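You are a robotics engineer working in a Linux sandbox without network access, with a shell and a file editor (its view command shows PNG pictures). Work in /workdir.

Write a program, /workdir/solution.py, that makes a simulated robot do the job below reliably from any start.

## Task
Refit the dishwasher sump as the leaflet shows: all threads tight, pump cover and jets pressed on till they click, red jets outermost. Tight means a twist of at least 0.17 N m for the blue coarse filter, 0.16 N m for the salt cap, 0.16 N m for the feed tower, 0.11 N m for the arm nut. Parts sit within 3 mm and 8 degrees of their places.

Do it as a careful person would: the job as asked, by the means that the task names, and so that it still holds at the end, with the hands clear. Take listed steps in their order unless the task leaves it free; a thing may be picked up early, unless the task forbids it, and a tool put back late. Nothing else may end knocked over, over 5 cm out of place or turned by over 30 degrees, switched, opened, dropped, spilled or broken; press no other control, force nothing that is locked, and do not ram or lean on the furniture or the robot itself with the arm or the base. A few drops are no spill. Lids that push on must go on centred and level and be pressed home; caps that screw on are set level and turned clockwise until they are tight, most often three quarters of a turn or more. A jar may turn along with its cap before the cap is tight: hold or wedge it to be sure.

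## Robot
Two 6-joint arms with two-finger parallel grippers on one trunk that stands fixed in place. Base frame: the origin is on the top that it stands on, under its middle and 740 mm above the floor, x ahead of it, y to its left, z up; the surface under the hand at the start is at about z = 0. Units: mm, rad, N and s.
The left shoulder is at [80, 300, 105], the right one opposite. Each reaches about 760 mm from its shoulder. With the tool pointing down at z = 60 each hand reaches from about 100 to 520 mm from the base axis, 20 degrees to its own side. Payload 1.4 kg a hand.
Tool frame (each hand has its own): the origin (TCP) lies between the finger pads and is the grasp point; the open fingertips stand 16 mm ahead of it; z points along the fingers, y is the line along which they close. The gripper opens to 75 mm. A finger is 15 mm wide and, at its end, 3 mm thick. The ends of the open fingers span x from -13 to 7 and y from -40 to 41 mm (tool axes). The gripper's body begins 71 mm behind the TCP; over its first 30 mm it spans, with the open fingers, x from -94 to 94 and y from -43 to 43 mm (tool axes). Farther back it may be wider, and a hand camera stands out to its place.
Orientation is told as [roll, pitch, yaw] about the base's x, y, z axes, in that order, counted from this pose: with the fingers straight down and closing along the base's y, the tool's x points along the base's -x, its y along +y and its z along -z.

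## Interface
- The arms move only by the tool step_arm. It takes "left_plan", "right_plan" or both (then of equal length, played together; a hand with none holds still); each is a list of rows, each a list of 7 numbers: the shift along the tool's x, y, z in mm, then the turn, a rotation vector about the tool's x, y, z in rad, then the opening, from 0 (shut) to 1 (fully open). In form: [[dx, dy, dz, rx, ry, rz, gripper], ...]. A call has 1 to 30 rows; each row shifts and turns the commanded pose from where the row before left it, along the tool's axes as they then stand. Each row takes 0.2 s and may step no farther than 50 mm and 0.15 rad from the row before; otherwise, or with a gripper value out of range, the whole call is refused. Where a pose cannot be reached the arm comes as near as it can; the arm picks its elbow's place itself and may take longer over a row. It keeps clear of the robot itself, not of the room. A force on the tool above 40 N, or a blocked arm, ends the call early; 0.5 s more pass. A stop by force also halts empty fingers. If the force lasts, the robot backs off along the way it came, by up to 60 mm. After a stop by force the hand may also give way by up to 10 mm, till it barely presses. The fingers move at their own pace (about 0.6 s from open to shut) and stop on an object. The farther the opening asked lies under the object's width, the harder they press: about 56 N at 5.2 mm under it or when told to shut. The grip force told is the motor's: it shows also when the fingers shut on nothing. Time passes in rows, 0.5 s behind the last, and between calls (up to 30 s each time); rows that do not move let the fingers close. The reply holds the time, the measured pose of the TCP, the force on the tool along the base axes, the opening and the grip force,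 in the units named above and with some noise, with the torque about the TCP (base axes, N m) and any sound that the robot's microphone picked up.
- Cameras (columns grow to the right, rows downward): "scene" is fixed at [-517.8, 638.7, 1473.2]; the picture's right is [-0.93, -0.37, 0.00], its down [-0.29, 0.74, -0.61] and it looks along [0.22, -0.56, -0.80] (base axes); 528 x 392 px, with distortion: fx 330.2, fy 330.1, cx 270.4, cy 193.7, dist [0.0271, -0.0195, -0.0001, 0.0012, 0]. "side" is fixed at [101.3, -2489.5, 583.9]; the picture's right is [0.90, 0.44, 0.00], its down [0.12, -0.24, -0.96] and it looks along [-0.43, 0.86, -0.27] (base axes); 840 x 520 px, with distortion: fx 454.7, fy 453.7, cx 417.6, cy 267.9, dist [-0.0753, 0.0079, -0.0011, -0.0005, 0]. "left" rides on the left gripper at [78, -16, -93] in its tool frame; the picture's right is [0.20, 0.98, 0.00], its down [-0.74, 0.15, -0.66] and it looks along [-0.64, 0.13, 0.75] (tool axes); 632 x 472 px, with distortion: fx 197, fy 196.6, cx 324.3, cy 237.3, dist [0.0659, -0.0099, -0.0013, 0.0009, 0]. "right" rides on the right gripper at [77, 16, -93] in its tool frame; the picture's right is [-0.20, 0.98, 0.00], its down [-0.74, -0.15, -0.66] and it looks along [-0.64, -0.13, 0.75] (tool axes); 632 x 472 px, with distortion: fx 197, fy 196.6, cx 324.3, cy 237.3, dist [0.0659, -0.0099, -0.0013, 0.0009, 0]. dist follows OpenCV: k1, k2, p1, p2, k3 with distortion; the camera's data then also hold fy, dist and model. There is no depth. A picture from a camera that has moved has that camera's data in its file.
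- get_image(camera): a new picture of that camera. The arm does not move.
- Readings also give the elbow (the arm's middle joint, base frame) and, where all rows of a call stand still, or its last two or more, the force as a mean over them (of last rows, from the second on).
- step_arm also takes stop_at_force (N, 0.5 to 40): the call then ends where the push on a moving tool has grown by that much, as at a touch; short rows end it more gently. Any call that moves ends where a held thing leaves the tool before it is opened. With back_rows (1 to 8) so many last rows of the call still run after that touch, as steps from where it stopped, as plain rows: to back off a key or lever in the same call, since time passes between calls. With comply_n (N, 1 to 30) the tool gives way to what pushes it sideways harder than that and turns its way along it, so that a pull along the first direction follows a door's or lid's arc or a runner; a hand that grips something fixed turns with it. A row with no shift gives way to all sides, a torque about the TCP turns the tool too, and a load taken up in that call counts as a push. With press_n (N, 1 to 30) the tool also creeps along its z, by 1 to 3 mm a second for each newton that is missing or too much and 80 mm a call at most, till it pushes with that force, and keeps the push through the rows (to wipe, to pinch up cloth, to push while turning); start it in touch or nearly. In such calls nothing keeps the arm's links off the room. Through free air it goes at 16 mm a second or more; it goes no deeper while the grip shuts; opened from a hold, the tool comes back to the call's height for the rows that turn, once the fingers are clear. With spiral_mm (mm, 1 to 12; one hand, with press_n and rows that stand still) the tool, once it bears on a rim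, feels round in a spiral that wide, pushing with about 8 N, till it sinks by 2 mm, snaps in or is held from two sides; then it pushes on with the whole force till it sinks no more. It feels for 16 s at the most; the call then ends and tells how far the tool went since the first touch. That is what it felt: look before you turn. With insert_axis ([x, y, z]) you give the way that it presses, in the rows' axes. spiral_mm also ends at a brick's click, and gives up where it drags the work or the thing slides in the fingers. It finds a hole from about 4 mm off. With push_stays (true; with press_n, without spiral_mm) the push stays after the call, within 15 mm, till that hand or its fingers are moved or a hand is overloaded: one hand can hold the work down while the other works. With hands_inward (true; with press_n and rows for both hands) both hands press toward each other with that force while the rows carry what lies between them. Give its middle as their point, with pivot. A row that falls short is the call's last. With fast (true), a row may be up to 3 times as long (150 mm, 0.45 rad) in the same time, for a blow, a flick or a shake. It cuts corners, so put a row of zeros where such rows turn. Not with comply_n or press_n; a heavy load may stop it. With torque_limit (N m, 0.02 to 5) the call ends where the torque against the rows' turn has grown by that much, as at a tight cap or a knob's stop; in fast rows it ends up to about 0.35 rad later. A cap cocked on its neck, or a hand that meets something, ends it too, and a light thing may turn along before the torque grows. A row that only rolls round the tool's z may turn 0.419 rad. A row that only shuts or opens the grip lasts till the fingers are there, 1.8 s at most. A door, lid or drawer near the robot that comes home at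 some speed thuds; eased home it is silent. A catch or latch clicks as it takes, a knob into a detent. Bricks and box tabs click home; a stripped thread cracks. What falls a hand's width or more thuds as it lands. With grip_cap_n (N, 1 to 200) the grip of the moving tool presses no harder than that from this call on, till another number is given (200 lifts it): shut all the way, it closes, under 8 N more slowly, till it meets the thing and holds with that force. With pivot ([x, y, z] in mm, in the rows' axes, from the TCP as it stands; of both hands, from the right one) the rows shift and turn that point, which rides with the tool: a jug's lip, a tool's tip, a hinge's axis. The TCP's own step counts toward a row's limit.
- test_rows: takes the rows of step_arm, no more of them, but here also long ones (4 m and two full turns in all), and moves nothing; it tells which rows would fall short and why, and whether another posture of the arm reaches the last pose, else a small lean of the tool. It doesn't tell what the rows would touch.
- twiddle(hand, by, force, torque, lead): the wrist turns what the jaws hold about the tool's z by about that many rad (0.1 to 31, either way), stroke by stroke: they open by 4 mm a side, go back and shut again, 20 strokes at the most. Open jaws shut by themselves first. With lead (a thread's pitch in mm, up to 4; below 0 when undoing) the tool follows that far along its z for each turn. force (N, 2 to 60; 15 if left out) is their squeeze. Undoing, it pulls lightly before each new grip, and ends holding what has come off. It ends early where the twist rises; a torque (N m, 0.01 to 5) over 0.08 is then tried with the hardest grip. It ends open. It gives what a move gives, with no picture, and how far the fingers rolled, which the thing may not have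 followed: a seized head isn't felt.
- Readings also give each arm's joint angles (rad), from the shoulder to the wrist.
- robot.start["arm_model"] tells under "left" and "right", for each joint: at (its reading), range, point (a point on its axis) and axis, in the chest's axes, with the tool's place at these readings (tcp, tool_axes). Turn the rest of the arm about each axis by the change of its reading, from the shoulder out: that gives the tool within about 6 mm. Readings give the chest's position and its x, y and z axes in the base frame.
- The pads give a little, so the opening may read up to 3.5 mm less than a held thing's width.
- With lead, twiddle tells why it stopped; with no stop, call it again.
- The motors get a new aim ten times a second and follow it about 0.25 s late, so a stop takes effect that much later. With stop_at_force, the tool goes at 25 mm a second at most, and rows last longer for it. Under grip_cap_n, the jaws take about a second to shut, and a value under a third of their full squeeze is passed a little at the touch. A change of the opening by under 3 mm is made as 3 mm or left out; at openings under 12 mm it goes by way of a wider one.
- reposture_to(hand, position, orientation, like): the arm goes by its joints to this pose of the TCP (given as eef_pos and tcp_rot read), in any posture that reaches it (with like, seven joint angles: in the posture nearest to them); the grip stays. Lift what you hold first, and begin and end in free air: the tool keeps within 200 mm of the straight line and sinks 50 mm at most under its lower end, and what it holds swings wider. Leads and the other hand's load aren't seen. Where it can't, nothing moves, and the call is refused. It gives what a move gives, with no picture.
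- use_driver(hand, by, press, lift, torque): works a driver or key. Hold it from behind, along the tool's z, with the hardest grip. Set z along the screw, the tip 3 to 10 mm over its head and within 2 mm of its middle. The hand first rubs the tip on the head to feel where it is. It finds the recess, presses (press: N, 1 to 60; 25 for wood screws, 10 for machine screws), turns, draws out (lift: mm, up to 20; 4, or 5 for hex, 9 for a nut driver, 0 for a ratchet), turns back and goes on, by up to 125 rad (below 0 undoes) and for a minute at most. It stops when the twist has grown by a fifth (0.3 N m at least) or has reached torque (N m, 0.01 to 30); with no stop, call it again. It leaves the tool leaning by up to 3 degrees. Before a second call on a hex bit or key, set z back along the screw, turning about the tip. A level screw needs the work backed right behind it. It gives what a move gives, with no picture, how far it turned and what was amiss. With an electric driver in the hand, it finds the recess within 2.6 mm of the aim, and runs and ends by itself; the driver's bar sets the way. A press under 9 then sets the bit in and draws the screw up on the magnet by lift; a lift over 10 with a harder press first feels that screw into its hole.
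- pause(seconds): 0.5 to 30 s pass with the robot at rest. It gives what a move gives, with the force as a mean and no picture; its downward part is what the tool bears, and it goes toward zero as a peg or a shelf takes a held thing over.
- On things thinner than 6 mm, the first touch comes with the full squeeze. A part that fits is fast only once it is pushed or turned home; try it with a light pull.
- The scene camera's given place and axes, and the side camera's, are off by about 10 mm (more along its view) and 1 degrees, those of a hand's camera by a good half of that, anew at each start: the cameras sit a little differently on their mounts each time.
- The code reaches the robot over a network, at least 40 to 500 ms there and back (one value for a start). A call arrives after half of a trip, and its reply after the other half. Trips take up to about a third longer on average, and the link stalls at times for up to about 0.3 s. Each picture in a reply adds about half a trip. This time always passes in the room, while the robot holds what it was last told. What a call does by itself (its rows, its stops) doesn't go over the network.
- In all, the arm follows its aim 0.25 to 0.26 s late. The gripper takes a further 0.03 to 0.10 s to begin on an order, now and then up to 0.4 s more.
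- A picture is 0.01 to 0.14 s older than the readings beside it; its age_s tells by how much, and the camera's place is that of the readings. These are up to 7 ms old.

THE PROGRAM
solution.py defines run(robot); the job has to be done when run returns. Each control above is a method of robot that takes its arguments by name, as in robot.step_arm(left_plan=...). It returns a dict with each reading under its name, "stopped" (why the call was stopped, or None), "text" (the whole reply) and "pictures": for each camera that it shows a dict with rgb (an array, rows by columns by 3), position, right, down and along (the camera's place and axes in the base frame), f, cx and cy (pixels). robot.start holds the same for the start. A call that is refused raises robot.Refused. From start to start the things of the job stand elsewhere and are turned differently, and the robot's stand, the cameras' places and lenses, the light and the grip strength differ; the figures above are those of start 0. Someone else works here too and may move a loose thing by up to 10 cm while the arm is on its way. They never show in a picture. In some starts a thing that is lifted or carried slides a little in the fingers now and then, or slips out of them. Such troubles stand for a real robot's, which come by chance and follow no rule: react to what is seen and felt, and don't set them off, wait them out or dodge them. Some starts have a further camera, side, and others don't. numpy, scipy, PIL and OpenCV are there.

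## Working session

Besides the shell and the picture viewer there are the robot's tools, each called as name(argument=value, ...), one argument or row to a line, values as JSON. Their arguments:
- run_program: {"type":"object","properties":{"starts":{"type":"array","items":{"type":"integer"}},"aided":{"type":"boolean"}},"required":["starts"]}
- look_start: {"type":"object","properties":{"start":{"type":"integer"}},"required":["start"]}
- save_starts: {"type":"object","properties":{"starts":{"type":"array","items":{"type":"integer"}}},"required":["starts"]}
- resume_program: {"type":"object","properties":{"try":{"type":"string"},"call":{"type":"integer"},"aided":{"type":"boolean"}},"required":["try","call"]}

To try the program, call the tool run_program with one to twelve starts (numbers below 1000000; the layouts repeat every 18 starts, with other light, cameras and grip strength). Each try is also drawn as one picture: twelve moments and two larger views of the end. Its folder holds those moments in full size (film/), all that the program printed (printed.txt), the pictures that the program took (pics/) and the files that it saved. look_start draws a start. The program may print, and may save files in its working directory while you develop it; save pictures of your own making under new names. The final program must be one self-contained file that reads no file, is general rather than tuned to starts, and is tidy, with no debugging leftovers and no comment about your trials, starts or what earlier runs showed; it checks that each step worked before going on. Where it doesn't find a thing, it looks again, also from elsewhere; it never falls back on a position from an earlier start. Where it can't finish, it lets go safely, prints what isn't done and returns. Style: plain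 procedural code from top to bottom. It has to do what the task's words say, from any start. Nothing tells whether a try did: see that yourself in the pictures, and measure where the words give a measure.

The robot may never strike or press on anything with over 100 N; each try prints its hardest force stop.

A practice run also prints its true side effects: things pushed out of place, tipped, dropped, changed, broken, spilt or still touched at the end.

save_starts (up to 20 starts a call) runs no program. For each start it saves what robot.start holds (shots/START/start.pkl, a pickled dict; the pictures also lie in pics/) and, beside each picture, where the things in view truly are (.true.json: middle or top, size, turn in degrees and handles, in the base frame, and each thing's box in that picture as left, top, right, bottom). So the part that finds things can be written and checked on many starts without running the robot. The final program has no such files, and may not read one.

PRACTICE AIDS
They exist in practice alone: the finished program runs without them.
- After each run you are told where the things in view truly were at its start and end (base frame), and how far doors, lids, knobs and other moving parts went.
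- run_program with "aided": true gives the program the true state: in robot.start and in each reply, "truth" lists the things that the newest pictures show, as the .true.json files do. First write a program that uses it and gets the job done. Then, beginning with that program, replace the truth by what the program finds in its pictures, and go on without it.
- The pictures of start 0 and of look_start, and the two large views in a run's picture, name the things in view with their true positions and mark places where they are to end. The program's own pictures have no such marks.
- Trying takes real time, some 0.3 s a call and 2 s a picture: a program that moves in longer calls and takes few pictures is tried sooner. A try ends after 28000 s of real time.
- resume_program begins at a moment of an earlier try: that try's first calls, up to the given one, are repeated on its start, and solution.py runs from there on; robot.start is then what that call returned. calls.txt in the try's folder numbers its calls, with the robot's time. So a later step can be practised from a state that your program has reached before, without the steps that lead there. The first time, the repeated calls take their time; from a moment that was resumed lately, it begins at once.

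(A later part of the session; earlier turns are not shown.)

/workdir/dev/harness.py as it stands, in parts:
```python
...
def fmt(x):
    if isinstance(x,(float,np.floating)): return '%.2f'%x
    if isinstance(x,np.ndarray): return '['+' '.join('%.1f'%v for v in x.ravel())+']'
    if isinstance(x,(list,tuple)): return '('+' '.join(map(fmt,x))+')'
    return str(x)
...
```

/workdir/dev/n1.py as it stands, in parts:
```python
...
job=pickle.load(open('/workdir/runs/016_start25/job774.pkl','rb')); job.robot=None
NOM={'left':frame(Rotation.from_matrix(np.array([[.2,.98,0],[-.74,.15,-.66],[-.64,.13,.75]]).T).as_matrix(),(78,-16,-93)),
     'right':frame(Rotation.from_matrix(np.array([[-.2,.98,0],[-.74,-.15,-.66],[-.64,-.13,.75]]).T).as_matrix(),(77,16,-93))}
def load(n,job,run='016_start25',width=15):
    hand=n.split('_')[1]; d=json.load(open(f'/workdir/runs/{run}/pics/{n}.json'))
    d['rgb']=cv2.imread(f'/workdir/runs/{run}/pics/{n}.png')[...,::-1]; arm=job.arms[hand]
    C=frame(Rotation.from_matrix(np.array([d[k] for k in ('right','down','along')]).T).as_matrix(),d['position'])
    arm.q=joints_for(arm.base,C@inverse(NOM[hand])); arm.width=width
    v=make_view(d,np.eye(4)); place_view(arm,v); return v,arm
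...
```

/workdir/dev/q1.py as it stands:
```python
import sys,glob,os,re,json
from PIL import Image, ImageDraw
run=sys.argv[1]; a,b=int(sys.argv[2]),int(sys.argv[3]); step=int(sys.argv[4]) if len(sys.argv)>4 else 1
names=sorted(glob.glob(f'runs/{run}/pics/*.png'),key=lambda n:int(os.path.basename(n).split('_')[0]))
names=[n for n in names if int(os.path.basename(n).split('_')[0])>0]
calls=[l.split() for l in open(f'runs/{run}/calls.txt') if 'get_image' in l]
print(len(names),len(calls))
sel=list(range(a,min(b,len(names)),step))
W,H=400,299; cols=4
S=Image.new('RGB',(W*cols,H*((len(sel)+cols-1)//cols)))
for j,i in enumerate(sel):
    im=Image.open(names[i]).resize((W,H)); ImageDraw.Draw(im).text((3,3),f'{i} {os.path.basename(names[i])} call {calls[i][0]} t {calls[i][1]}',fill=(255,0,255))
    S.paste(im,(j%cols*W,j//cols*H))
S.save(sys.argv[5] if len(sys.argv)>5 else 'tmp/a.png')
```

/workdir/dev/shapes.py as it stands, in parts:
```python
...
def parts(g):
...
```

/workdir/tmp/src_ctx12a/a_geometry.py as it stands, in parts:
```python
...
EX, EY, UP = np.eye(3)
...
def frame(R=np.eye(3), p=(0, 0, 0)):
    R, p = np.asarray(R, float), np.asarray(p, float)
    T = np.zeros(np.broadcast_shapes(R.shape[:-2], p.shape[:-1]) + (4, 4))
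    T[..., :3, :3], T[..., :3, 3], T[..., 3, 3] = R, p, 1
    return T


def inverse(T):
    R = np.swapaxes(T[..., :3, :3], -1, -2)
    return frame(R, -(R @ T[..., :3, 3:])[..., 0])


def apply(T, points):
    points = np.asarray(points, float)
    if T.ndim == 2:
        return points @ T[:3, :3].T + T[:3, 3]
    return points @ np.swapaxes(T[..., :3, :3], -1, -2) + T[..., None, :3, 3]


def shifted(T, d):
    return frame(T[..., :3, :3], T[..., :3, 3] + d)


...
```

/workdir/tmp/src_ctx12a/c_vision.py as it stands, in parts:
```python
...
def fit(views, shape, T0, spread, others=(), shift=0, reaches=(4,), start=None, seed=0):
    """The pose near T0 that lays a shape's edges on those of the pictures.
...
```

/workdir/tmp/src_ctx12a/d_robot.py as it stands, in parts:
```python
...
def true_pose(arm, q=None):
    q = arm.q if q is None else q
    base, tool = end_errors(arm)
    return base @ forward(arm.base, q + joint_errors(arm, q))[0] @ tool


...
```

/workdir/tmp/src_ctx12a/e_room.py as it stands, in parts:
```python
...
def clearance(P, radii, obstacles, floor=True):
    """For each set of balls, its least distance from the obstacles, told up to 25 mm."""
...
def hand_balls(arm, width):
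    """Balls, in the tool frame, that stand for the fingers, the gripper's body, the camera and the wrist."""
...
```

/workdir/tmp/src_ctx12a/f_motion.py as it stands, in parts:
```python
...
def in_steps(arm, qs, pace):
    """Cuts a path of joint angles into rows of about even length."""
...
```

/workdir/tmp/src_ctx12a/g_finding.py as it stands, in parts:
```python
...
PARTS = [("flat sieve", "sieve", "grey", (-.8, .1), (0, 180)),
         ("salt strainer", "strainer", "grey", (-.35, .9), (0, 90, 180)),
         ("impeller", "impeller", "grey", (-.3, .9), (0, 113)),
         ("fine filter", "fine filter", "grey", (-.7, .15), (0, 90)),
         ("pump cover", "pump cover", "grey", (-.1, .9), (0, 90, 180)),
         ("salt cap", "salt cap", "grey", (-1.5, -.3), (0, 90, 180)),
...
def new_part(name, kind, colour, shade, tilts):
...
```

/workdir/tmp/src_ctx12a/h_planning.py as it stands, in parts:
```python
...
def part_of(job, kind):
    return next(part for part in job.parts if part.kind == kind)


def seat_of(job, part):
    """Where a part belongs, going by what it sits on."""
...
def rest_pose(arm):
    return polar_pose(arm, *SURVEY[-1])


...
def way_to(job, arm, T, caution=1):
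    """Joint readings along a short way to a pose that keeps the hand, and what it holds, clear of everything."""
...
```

View /workdir/tmp/a.png

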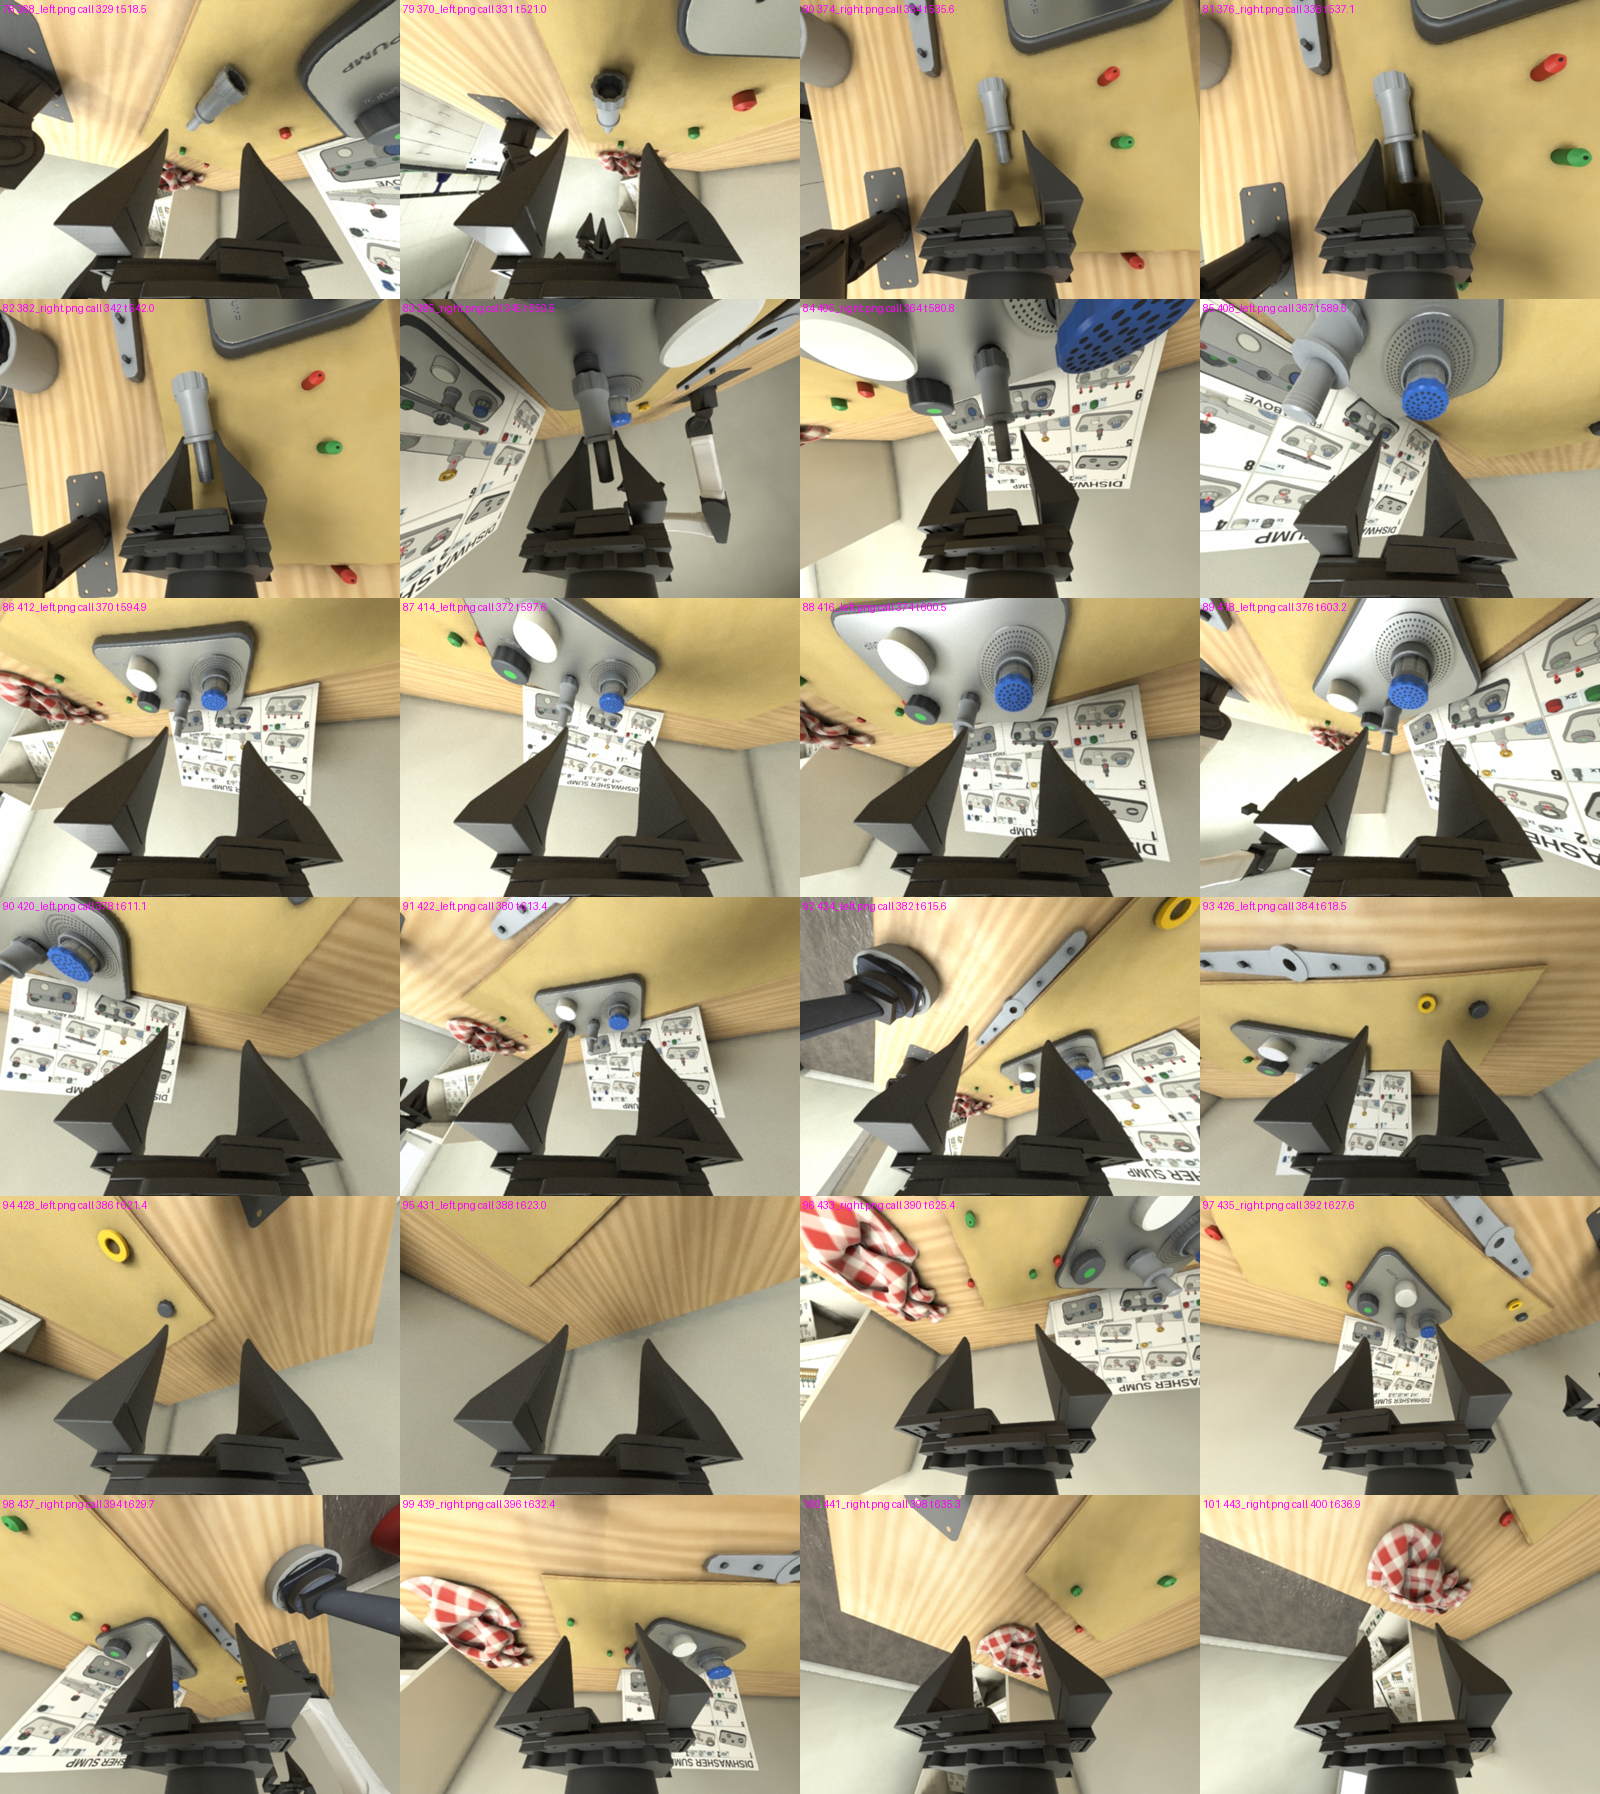

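View /workdir/tmp/b.png

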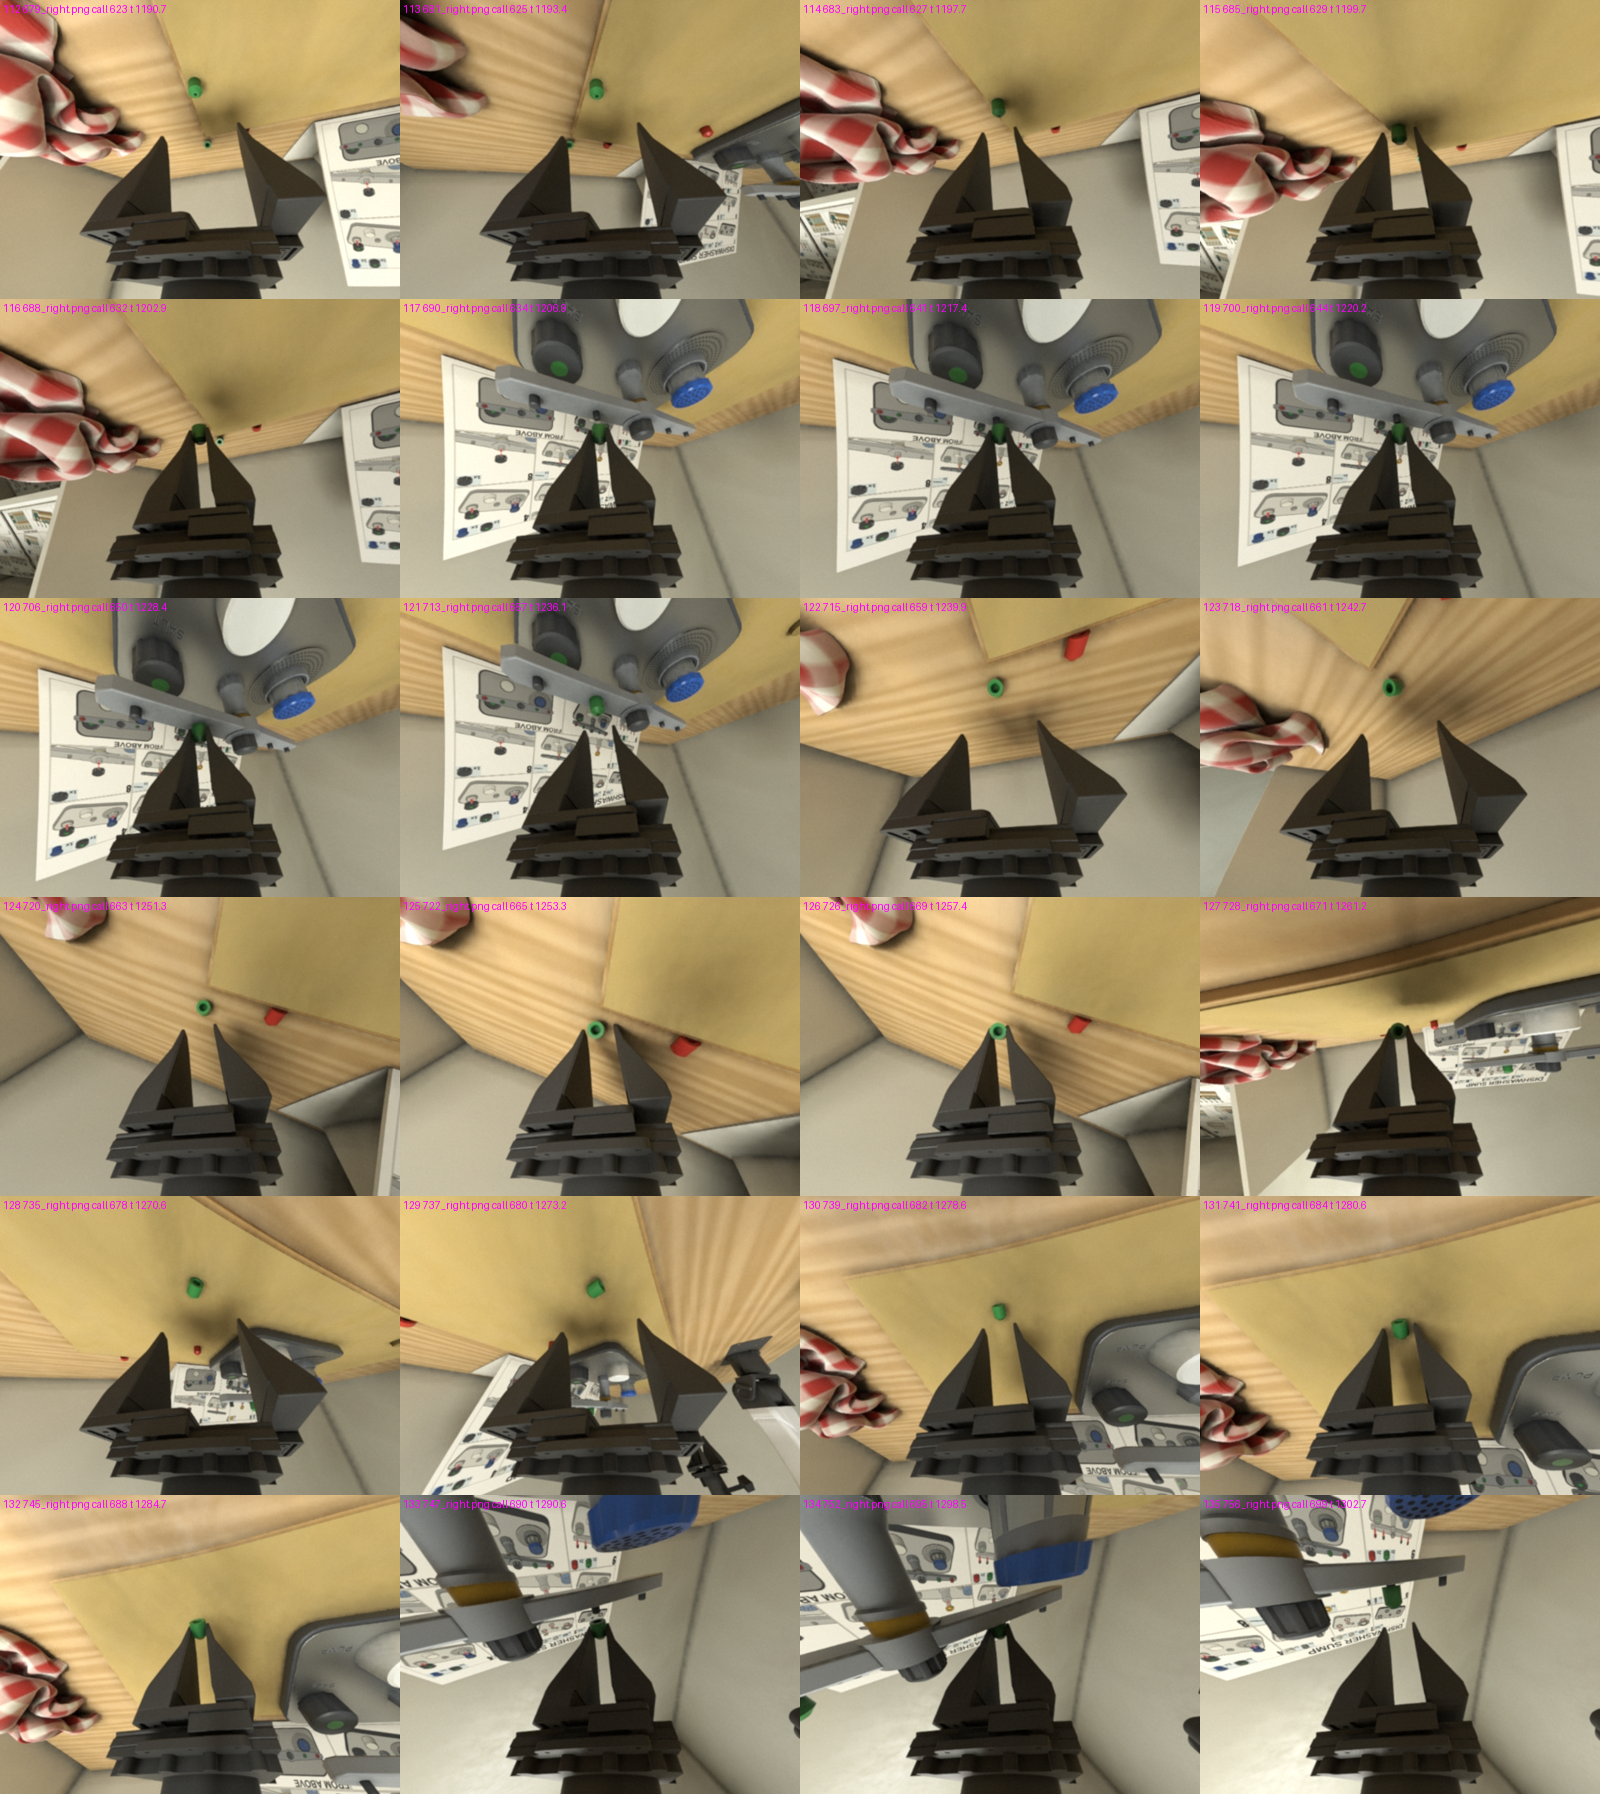

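```bash
cd /workdir; python dev/q1.py 031_start3002 135 147 1 tmp/b.png; cat dev/n1.py | head -50; grep -n "def way_to" -A24 src/h_planning.py | head -5; grep -n "def find_sump" src/*.py; grep -n "^def look" src/*.py; cat runs/031_start3009/pics/405_right.json 2>/dev/null | head -c 900; ls runs/031_start3009/pics | grep "^40"
```

```text
178 178
from harness import *
import json
job=pickle.load(open('/workdir/runs/016_start25/job774.pkl','rb')); job.robot=None
NOM={'left':frame(Rotation.from_matrix(np.array([[.2,.98,0],[-.74,.15,-.66],[-.64,.13,.75]]).T).as_matrix(),(78,-16,-93)),
     'right':frame(Rotation.from_matrix(np.array([[-.2,.98,0],[-.74,-.15,-.66],[-.64,-.13,.75]]).T).as_matrix(),(77,16,-93))}
def load(n,job,run='016_start25',width=15):
    hand=n.split('_')[1]; d=json.load(open(f'/workdir/runs/{run}/pics/{n}.json'))
    d['rgb']=cv2.imread(f'/workdir/runs/{run}/pics/{n}.png')[...,::-1]; arm=job.arms[hand]
    C=frame(Rotation.from_matrix(np.array([d[k] for k in ('right','down','along')]).T).as_matrix(),d['position'])
    arm.q=joints_for(arm.base,C@inverse(NOM[hand])); arm.width=width
    v=make_view(d,np.eye(4)); place_view(arm,v); return v,arm
if __name__=='__main__':
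  sa=part_of(job,'spray arm'); ims=[]
  for n,w in [('773_left',75),('775_left',20),('782_left',20),('818_right',15),('830_right',27),('845_left',15),('859_left',27),('861_left',75),('864_left',75),('866_left',75),('868_left',75),('905_left',15),('917_left',27)]:
    v,arm=load(n,job,width=w)
    f=fit([v],SUMP,job.sump,[5,5,5,.02,.02,.02],bodies(job),16,(8,4))
    v.T=job.sump@inverse(f.T)@v.T; v.blockers=[(v.blockers[0][0],job.sump@inverse(f.T)@v.tool)]
    others=mounted(job,sa)
    best=max((fit([v],sa.shape,sa.T@frame(turns(2,a)),[4,4,4,.02,.02,.1],others,reaches=(12,6,3),seed=s) for a in (0,.25) for s in range(3)),key=lambda f:f.score)
    out=[]
    for x in NIPPLES:
        T=best.T@frame(p=(x,0,0)); s=unit(T[:3,3]-v.T[:3,3]); u=unit(np.cross(s,UP)); w_=np.cross(u,s); A=np.array([u,w_,s]).T
        g=fit([v],[stud(3.8,15.7,24.5)],T,belief(T,20*UP,[3,3,.1,.001,.001,.001],A),others,reaches=(4,3))
        if g.count and g.score>.5: out.append('%d: %s %.2f/%d d%d'%(x,fmt(((g.T-T)[:3,3]@A)[:2]),g.score,g.count,norm(T[:3,3]-v.T[:3,3]))); ims.append(overlay(v,[(sa.shape,best.T)],apply(T,20*UP),40,200))
    print(n,'sump %.2f/%d'%(f.score,f.count),'arm %.2f/%d'%(best.score,best.count),fmt(best.T[:3,3]-apply(job.sump,(*TOWER_SEAT,106))),*out,sep=' | ')
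  sheet(ims[:28],7)
294:def way_to(job, arm, T, caution=1):
295-    """Joint readings along a short way to a pose that keeps the hand, and what it holds, clear of everything."""
296-    goal, t = joints_to(arm, T), np.linspace(0, 1, 21)[:, None]
297-    bumps = np.array([(0, -rise, fold, rise * level - fold * level, 0, 0)
298-                      for rise in (0, .07, .15, .25, .4, .6) for fold in (0, .2, .45, -.25) for level in (0, 1)])
src/d_robot.py:151:def find_sump(views, places):
src/f_motion.py:96:def look(job, arm):
src/h_planning.py:262:def look_poses(job, arm, part, point):
{"position": [298.9, 94.0, 136.5], "right": [0.3221, 0.9392, 0.1191], "down": [-0.0052, -0.1241, 0.9922], "along": [0.9467, -0.3203, -0.0351], "f": 197.0, "cx": 324.3, "cy": 237.3, "fy": 196.6, "dist": [0.0659, -0.0099, -0.0013, 0.0009, 0], "model": "radial", "age_s": 0.127}405_right.json
405_right.png
408_left.json
408_left.png
```

View /workdir/tmp/b.png

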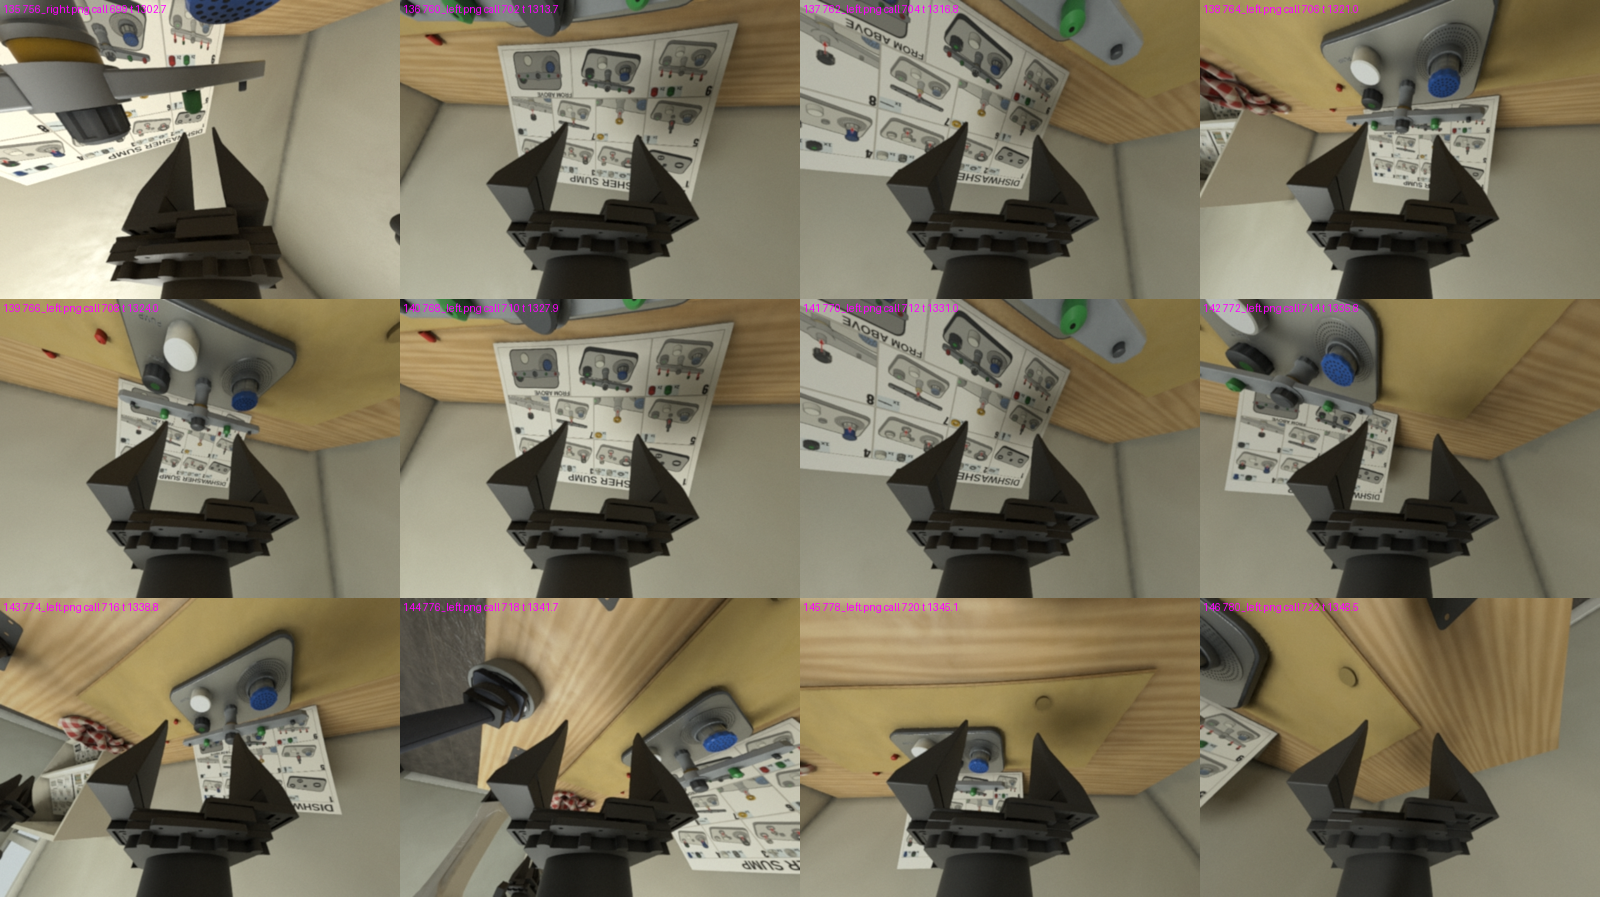

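```bash
cd /workdir; grep -n "def see_support" -A24 src/i_handling.py; cat > dev/q2.py <<'E'
from n1 import *
import time
for a in job.arms.values(): a.errors=a.errors*0; a.load=None; a.mount=NOM[a.name]
fresh=[new_part(*e) for e in PARTS]; job.parts=fresh
old=job.sump; job.leaflet=shifted(job.leaflet,np.array([400,60,0])-old[:3,3])
job.sump=job.board=frame(p=(400,60,0))
for p in job.parts[:8]:
    p.T=seat_of(job,p).T; p.seated=True; p.score=1
tw=part_of(job,'tower'); tw.T=shifted(tw.T,8*UP)
v,arm=load('405_right',job,'031_start3009',46); arm.opening=46
f=fit([v],tw.shape,tw.T,[20,20,20,.03,.03,.01],(),40,(14,8,4)); print(f.score,f.count,f.T[:3,3]-tw.T[:3,3])
d=f.T[:3,3]-tw.T[:3,3]
for p in job.parts[:8]: p.T=shifted(p.T,d)
job.sump=shifted(job.sump,d)
print('stem top in tool',apply(inverse(true_pose(arm))@tw.T,[(0,0,103),(0,0,62)]))
balls,radii=hand_balls(arm,46)
rng=np.random.default_rng(0); q0=arm.q.copy()
for k in range(12):
    arm.q=q0+rng.standard_normal(6)*0.004*(k>0)
    t0=time.time(); qs=way_to(job,arm,rest_pose(arm)); t1=time.time()-t0
    path=in_steps(arm,[arm.q,*qs],36); fine=in_steps(arm,path,2)
    c=clearance(apply(true_pose(arm,fine),balls),radii,[(tw.shape,tw.T)])
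    print(k,'start %.1f least %.1f at %d'%(c[0],c.min(),c.argmin()),'%.2fs'%t1,fmt(true_pose(arm,path[:3])[:,:3,3].ravel()))
E
cd dev; python q2.py; cd ..; grep -h "support" runs/02[2-7]*/log.txt | head -5
```

```text
135:def see_support(job, part, view):
136-    """Corrects the pose of the tower or the spray arm, for a part that goes on it; tells whether that was seen."""
137-    if part.kind not in SUPPORTS:
138-        return True
139-    under = part_of(job, SUPPORTS[part.kind])
140-    others = mounted(job, under) + [(part.shape, part.T)] * (part.T is not None and not part.seated)
141-    T0 = frame(upright(under.T), apply(job.sump, (*TOWER_SEAT, SEATS[under.kind][1])))
142-    prior = [1.5, 1.5, 1, .01, .01]
143-    tries = [fit([view], under.shape, T0, prior + [0.02], others, reaches=reaches) for reaches in ((3,), (8, 4))]
144-    for angle in sorted(np.arange(-7, 9) * np.pi / 16, key=abs) * (under.kind == "spray arm"):
145-        if max(f.score for f in tries) < 0.5:
146-            tries.append(fit([view], under.shape, T0 @ frame(turns(2, angle)), prior + [0.1], others, reaches=(16, 8, 4)))
147-    found = max(tries, key=lambda f: f.score)
148-    note(job, "  support", difference(found.T, T0) * (1, 1, 1, 57.3, 57.3, 57.3), found.score, found.count, len(tries))
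149-    snap(job, view, under, found.T, "support %.2f" % found.score)
150-    move_seated(job, under, found.T if found.score > 0.37 else T0)
151-    return found.score > 0.37
152-
153-
154-def see_sump(job):
155-    """Looks at the sump anew, which may have been pushed, and at the spray arm, which turns freely."""
156-    spray_arm = part_of(job, "spray arm")
157-    allow_drift(job, 2)
158-    for view in views_of(job, spray_arm, apply(job.sump, 60 * UP))[1:]:
159-        if spray_arm.seated:
  support [-0.1 -0.1 -0.1 0.2 0.2 0.0] 0.49 135 2
      #71 p82 support 0.49: mine-true [0.2 -0.3 -0.6] true [422.0, 160.0, 87.0] tilt 0 yaw 93.0 [35.0, 139.0]
  support [0.3 -0.4 -0.3 0.2 0.2 -0.0] 0.51 139 2
      #72 p83 support 0.51: mine-true [0.6 -0.6 -0.7] true [422.0, 160.0, 87.0] tilt 0 yaw 93.0 [35.0, 139.0]
  support [-0.8 0.3 -0.1 -0.0 0.1 0.0] 0.51 42 2Traceback (most recent call last):
  File "/workdir/dev/q2.py", line 5, in <module>
    old=job.sump; job.leaflet=shifted(job.leaflet,np.array([400,60,0])-old[:3,3])
                                      ^^^^^^^^^^^
AttributeError: 'types.SimpleNamespace' object has no attribute 'leaflet'
```

```bash
cd /workdir/dev; sed -i 's/^old=job.sump; job.leaflet=.*/job.leaflet=frame(p=(532,60,0))/' q2.py; python q2.py; cd ..; grep -h "^  support" runs/02[2-9]*/log.txt | tr -d '[]' | awk '$10>2 && ($7>8 || $7<-8) {print $7,$8,$9,$10}' | head -40; echo; grep -h "^  support" runs/02[2-9]*/log.txt | tr -d '[]' | awk '$10>2 {n++} END {print n, NR}'
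```

```text
0.5872891689222774 224 [ -0.8 -11.9  -2.6]
stem top in tool [[-15.2  -5.7  -2.6]
 [ 14.9  -4.5  25.2]]
0 start 8.7 least -5.8 at 17 0.23s [414.1 54.9 130.3 417.8 25.3 149.1 418.7 -5.1 166.9]
1 start 5.6 least -6.4 at 19 0.23s [413.0 58.5 129.5 416.9 28.7 148.4 418.2 -1.8 166.3]
2 start 10.4 least -3.8 at 14 0.23s [418.0 53.0 132.3 421.4 23.4 151.0 422.0 -7.0 168.7]
3 start 8.6 least -7.2 at 17 0.23s [412.7 55.1 128.0 416.5 25.6 146.8 417.5 -4.7 164.8]
4 start 6.8 least -5.9 at 18 0.23s [413.4 57.6 131.2 417.3 27.8 149.9 418.4 -2.7 167.7]
5 start 10.4 least -4.7 at 16 0.22s [415.4 53.2 130.9 418.9 23.6 149.5 419.7 -6.7 167.3]
6 start 9.8 least -6.6 at 16 0.19s [413.5 53.3 128.8 417.1 23.8 147.6 417.9 -6.4 165.4]
7 start 7.2 least -6.5 at 18 0.21s [412.9 56.7 129.0 416.8 27.0 147.9 418.0 -3.4 165.8]
8 start 5.7 least -7.5 at 17 0.19s [412.1 58.3 127.7 416.1 25.4 138.6 417.1 -8.1 148.3]
9 start 9.3 least -6.0 at 16 0.20s [414.9 52.8 128.5 418.4 23.3 147.3 419.2 -6.9 165.2]
10 start 10.2 least -5.8 at 16 0.19s [414.3 53.3 130.6 417.8 23.8 149.2 418.7 -6.6 167.0]
11 start 5.4 least -6.5 at 19 0.22s [412.8 58.5 127.6 416.8 28.8 146.5 418.1 -1.7 164.5]
-32.6 0.55 210 6

13 697
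```

```bash
cd /workdir; grep -n "def find_sump" -A22 src/d_robot.py; sed -n 96,116p src/f_motion.py; grep -n "find_sump" src/*.py; grep -n "def inspect" -A26 src/i_handling.py; grep -n "def leave_seated" -A16 src/*.py; grep -n "def lift" -A14 src/*.py; grep -n "seated=False" src/*.py; cat dev/ed.py
```

```text
151:def find_sump(views, places):
152-    """Tries places for the sump against all views and fits the best; None where it is not seen."""
153-    def merit(view, T):
154-        P, tangent = visible_edges(view, SUMP, T, pixels=5.)
155-        return len(P) * max(best_shift(view, *edge_geometry(view, T, P, tangent)[:2], 24)[1] - 0.25, 0) if len(P) > 50 else 0
156-
157-    merits = np.array([[merit(view, T) for view in views] for T in places])
158-    tries = []
159-    for i in np.argsort(-merits.sum(1))[:3]:
160-        for k in np.argsort(-merits[i])[:2]:
161-            view = views[k]
162-            found = fit([view], SUMP, places[i], [40, 40, 15, .06, .06, .08], shift=30, reaches=(14, 8, 4))
163-            tries.append(((found.score - 0.35) * found.count, found, view))
164-    _, found, view = max(tries, key=lambda t: t[0])
165-    if found.score < 0.45 or found.count < 80:
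166-        return None
167-    level = swung(found.T, view.T[:3, 3], turn_vector(places[0][:3, :3] @ found.T[:3, :3].T))
168-    return shifted(level, -level[2, 3] * UP)
def look(job, arm):
    """A picture from a hand, placed by the sump; if that isn't where it was, it is sought further out."""
    view, drift = make_view(take_picture(job, arm), np.eye(4)), job.drift
    for slide in (0, 6, 25):
        allow_drift(job, slide)
        found = locate_view(job, arm, view)
        note(job, "    sump", slide, found.count, found.score, difference(job.sump, job.board)[[0, 1, 5]] * (1, 1, 57.3))
        if found.count < 140 or found.score >= 0.45:
            return view
    job.drift = drift
    T = find_sump([view], [shifted(job.sump, (x, y, 0)) for x in range(-90, 91, 45) for y in range(-90, 91, 45)])
    if T is not None and norm((T - job.sump)[:3, 3]) > 15:
        move_sump(job, T)
        allow_drift(job, 20)
        locate_view(job, arm, view)
    return view


def polar_pose(arm, bearing, radius, height, pitch):
    """A pose round the arm's base; bearings, in degrees, count away from the other arm."""
    heading = np.radians(bearing) * arm.side
src/d_robot.py:151:def find_sump(views, places):
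src/f_motion.py:106:    T = find_sump([view], [shifted(job.sump, (x, y, 0)) for x in range(-90, 91, 45) for y in range(-90, 91, 45)])
src/f_motion.py:140:    job.sump = job.board = find_sump(views, [frame(p=(x, y, 0)) for x in (350, 410) for y in range(-160, 361, 40)])
53:def inspect(job, part):
54-    """Finds a part's pose from close by.
55-
56-    Where it isn't, the search widens: to the whole bench, and then to the places that other parts hold on little evidence.
57-    """
58-    loose = [other for other in job.parts if other is not part and not other.seated and other.T is not None]
59-    for overviews, least in enumerate((0.43, 0.43, 0.4, 0.36)):
60-        for other in loose * (overviews == 2):
61-            other.score *= 0.8
62-        if overviews:
63-            views = overview(job)
64-            find_parts(job, views, [part])
65-            if part.kind == "spray arm" and part.score <= SURE and see_by_sump(job, views, part):
66-                return
67-        places, tried = [] if part.T is None else [apply(part.T, part.middle)], []
68-        if overviews or part.score <= SURE:
69-            places += part.places
70-        while places and len(tried) < 4:
71-            point = places.pop(0)
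72-            if any(norm(point - p) < 25 for p in tried):
73-                continue
74-            tried.append(point)
75-            views = views_of(job, part, point)
76-            if views and norm((point - seat_of(job, part).T[:3, 3])[:2]) < 40 and see_on_seat(job, part, views):
77-                return
78-            found = seek(job, views, part, point, 50, 12) if views else []
79-            if found and 0.3 < found[0].score < 0.58:
src/i_handling.py:461:def leave_seated(job, arm):
src/i_handling.py-462-    """Lets go of the load on its seat, and makes sure that it sits there: by its click, by a look, or by two more."""
src/i_handling.py-463-    part = arm.load
src/i_handling.py-464-    let_go(job, arm, lambda T: shifted(T, 35 * UP))
src/i_handling.py-465-    allow_drift(job, 1.5 if part.kind in THREADS else 0.5)
src/i_handling.py-466-    see_on_seat(job, part, [look(job, arm)])
src/i_handling.py-467-    if clicked(job, part):
src/i_handling.py-468-        part.T, part.seated, part.fast = seat_of(job, part).T, True, True
src/i_handling.py-469-    if not part.seated:
src/i_handling.py-470-        see_on_seat(job, part, views_of(job, part, apply(seat_of(job, part).T, part.middle)) or [look(job, arm)])
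src/i_handling.py-471-    if not part.seated:
src/i_handling.py-472-        part.fast = False
src/i_handling.py-473-        raise Setback("it does not sit on its seat")
src/i_handling.py-474-
src/i_handling.py-475-
src/i_handling.py-476-def seat_load(job, arm):
src/i_handling.py-477-    """Puts the load on its seat, starts its thread or presses it home, and lets go."""
src/i_handling.py:246:def lift(job, arm):
src/i_handling.py-247-    """Raises the load clear of what it rests on, and sees how it lies in the fingers."""
src/i_handling.py-248-    part, seat = arm.load, seat_of(job, arm.load)
src/i_handling.py-249-    on_seat = norm((part.T - seat.T)[:2, 3]) < 15
src/i_handling.py-250-    if on_seat and part.T[2, 3] < seat.rim + 3 and held_down(job, arm):
src/i_handling.py-251-        part.seated = True
src/i_handling.py-252-        let_go(job, arm, lambda T: shifted(T, 35 * UP))
src/i_handling.py-253-        raise Setback("it has caught on its seat")
src/i_handling.py-254-    part.seated, T = False, true_pose(arm)
src/i_handling.py-255-    rise = max(14, seat.rim + 10 - part.T[2, 3]) if on_seat else 14
src/i_handling.py-256-    end = backed_off(shifted(T, (rise - 14) * UP), 40)
src/i_handling.py-257-    follow(job, arm, line(arm, T, shifted(T, rise * UP)) + [joints_to(arm, end)], 14)
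src/i_handling.py-258-    see_load(job, arm, look(job, arm))
src/i_handling.py-259-
src/i_handling.py-260-
src/g_finding.py:40:                  seated=False, fast=False, setbacks=0, misses=0, failed=[], nipple=0., presses=0,
class F:
    def __init__(s,f): s.p='/workdir/'+f; s.s=open(s.p).read()
    def sub(s,a,b,n=1):
        assert s.s.count(a)==n,(s.p,a,s.s.count(a)); s.s=s.s.replace(a,b); s.w(); return s
    def between(s,a,b,new):
        i=s.s.index(a); j=s.s.index(b,i) if b else len(s.s); s.s=s.s[:i]+new+s.s[j:]; s.w(); return s
    def w(s): open(s.p,'w').write(s.s)
```

```bash
cd /workdir; sed -i 's|goal, t = joints_to(arm, T), np.linspace(0, 1, 21)\[:, None\]|goal, t = joints_to(arm, T), np.sin(np.linspace(0, np.pi / 2, 37))[:, None] ** 2|' src/h_planning.py; cd dev; head -12 harness.py; python q2.py
```

```text
from dbg import *
import j_job, traceback, resource
from j_job import *
TN={'impeller':'pump impeller','coarse filter':'blue coarse filter','bearing ring':'yellow bearing ring'}
def fmt(x):
    if isinstance(x,(float,np.floating)): return '%.2f'%x
    if isinstance(x,np.ndarray): return '['+' '.join('%.1f'%v for v in x.ravel())+']'
    if isinstance(x,(list,tuple)): return '('+' '.join(map(fmt,x))+')'
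    return str(x)
class Logger(Spy):
    def __init__(s,robot): Spy.__init__(s,robot); s.k=0; s.last=[]; s.t0=time.time(); s.cur='x'; os.makedirs('snaps',exist_ok=True)
    def note_truth(s,r):
0.5872891689222774 224 [ -0.8 -11.9  -2.6]
stem top in tool [[-15.2  -5.7  -2.6]
 [ 14.9  -4.5  25.2]]
0 start 8.7 least 8.4 at 20 0.45s [414.1 54.9 130.3 406.4 44.0 162.3 397.2 30.8 192.9]
1 start 5.6 least 3.0 at 21 0.52s [413.0 58.5 129.5 418.7 36.8 157.3 422.3 13.6 184.2]
2 start 10.4 least 10.4 at 0 0.52s [418.0 53.0 132.3 416.1 50.3 167.5 412.6 45.5 202.4]
3 start 8.6 least 8.6 at 0 0.42s [412.7 55.1 128.0 405.1 44.2 160.0 395.9 31.1 190.7]
4 start 6.8 least 3.2 at 20 0.35s [413.4 57.6 131.2 419.1 35.9 158.8 422.5 12.6 185.6]
5 start 10.4 least 10.4 at 0 0.36s [415.4 53.2 130.9 413.5 50.5 166.1 410.1 45.7 200.9]
6 start 9.8 least 9.8 at 0 0.36s [413.5 53.3 128.8 411.8 50.9 163.1 411.3 42.9 194.3]
7 start 7.2 least 1.8 at 18 0.36s [412.9 56.7 129.0 418.6 35.1 156.7 422.1 12.0 183.5]
8 start 5.7 least 5.7 at 0 0.37s [412.1 58.3 127.7 401.4 43.0 157.7 389.6 25.8 186.2]
9 start 9.3 least 9.3 at 0 0.47s [414.9 52.8 128.5 413.2 50.4 162.8 412.7 42.5 194.0]
10 start 10.2 least 10.2 at 0 0.41s [414.3 53.3 130.6 412.4 50.7 165.8 409.0 45.9 200.7]
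11 start 5.4 least 5.4 at 0 0.43s [412.8 58.5 127.6 402.1 43.2 157.6 390.3 26.0 186.2]
```

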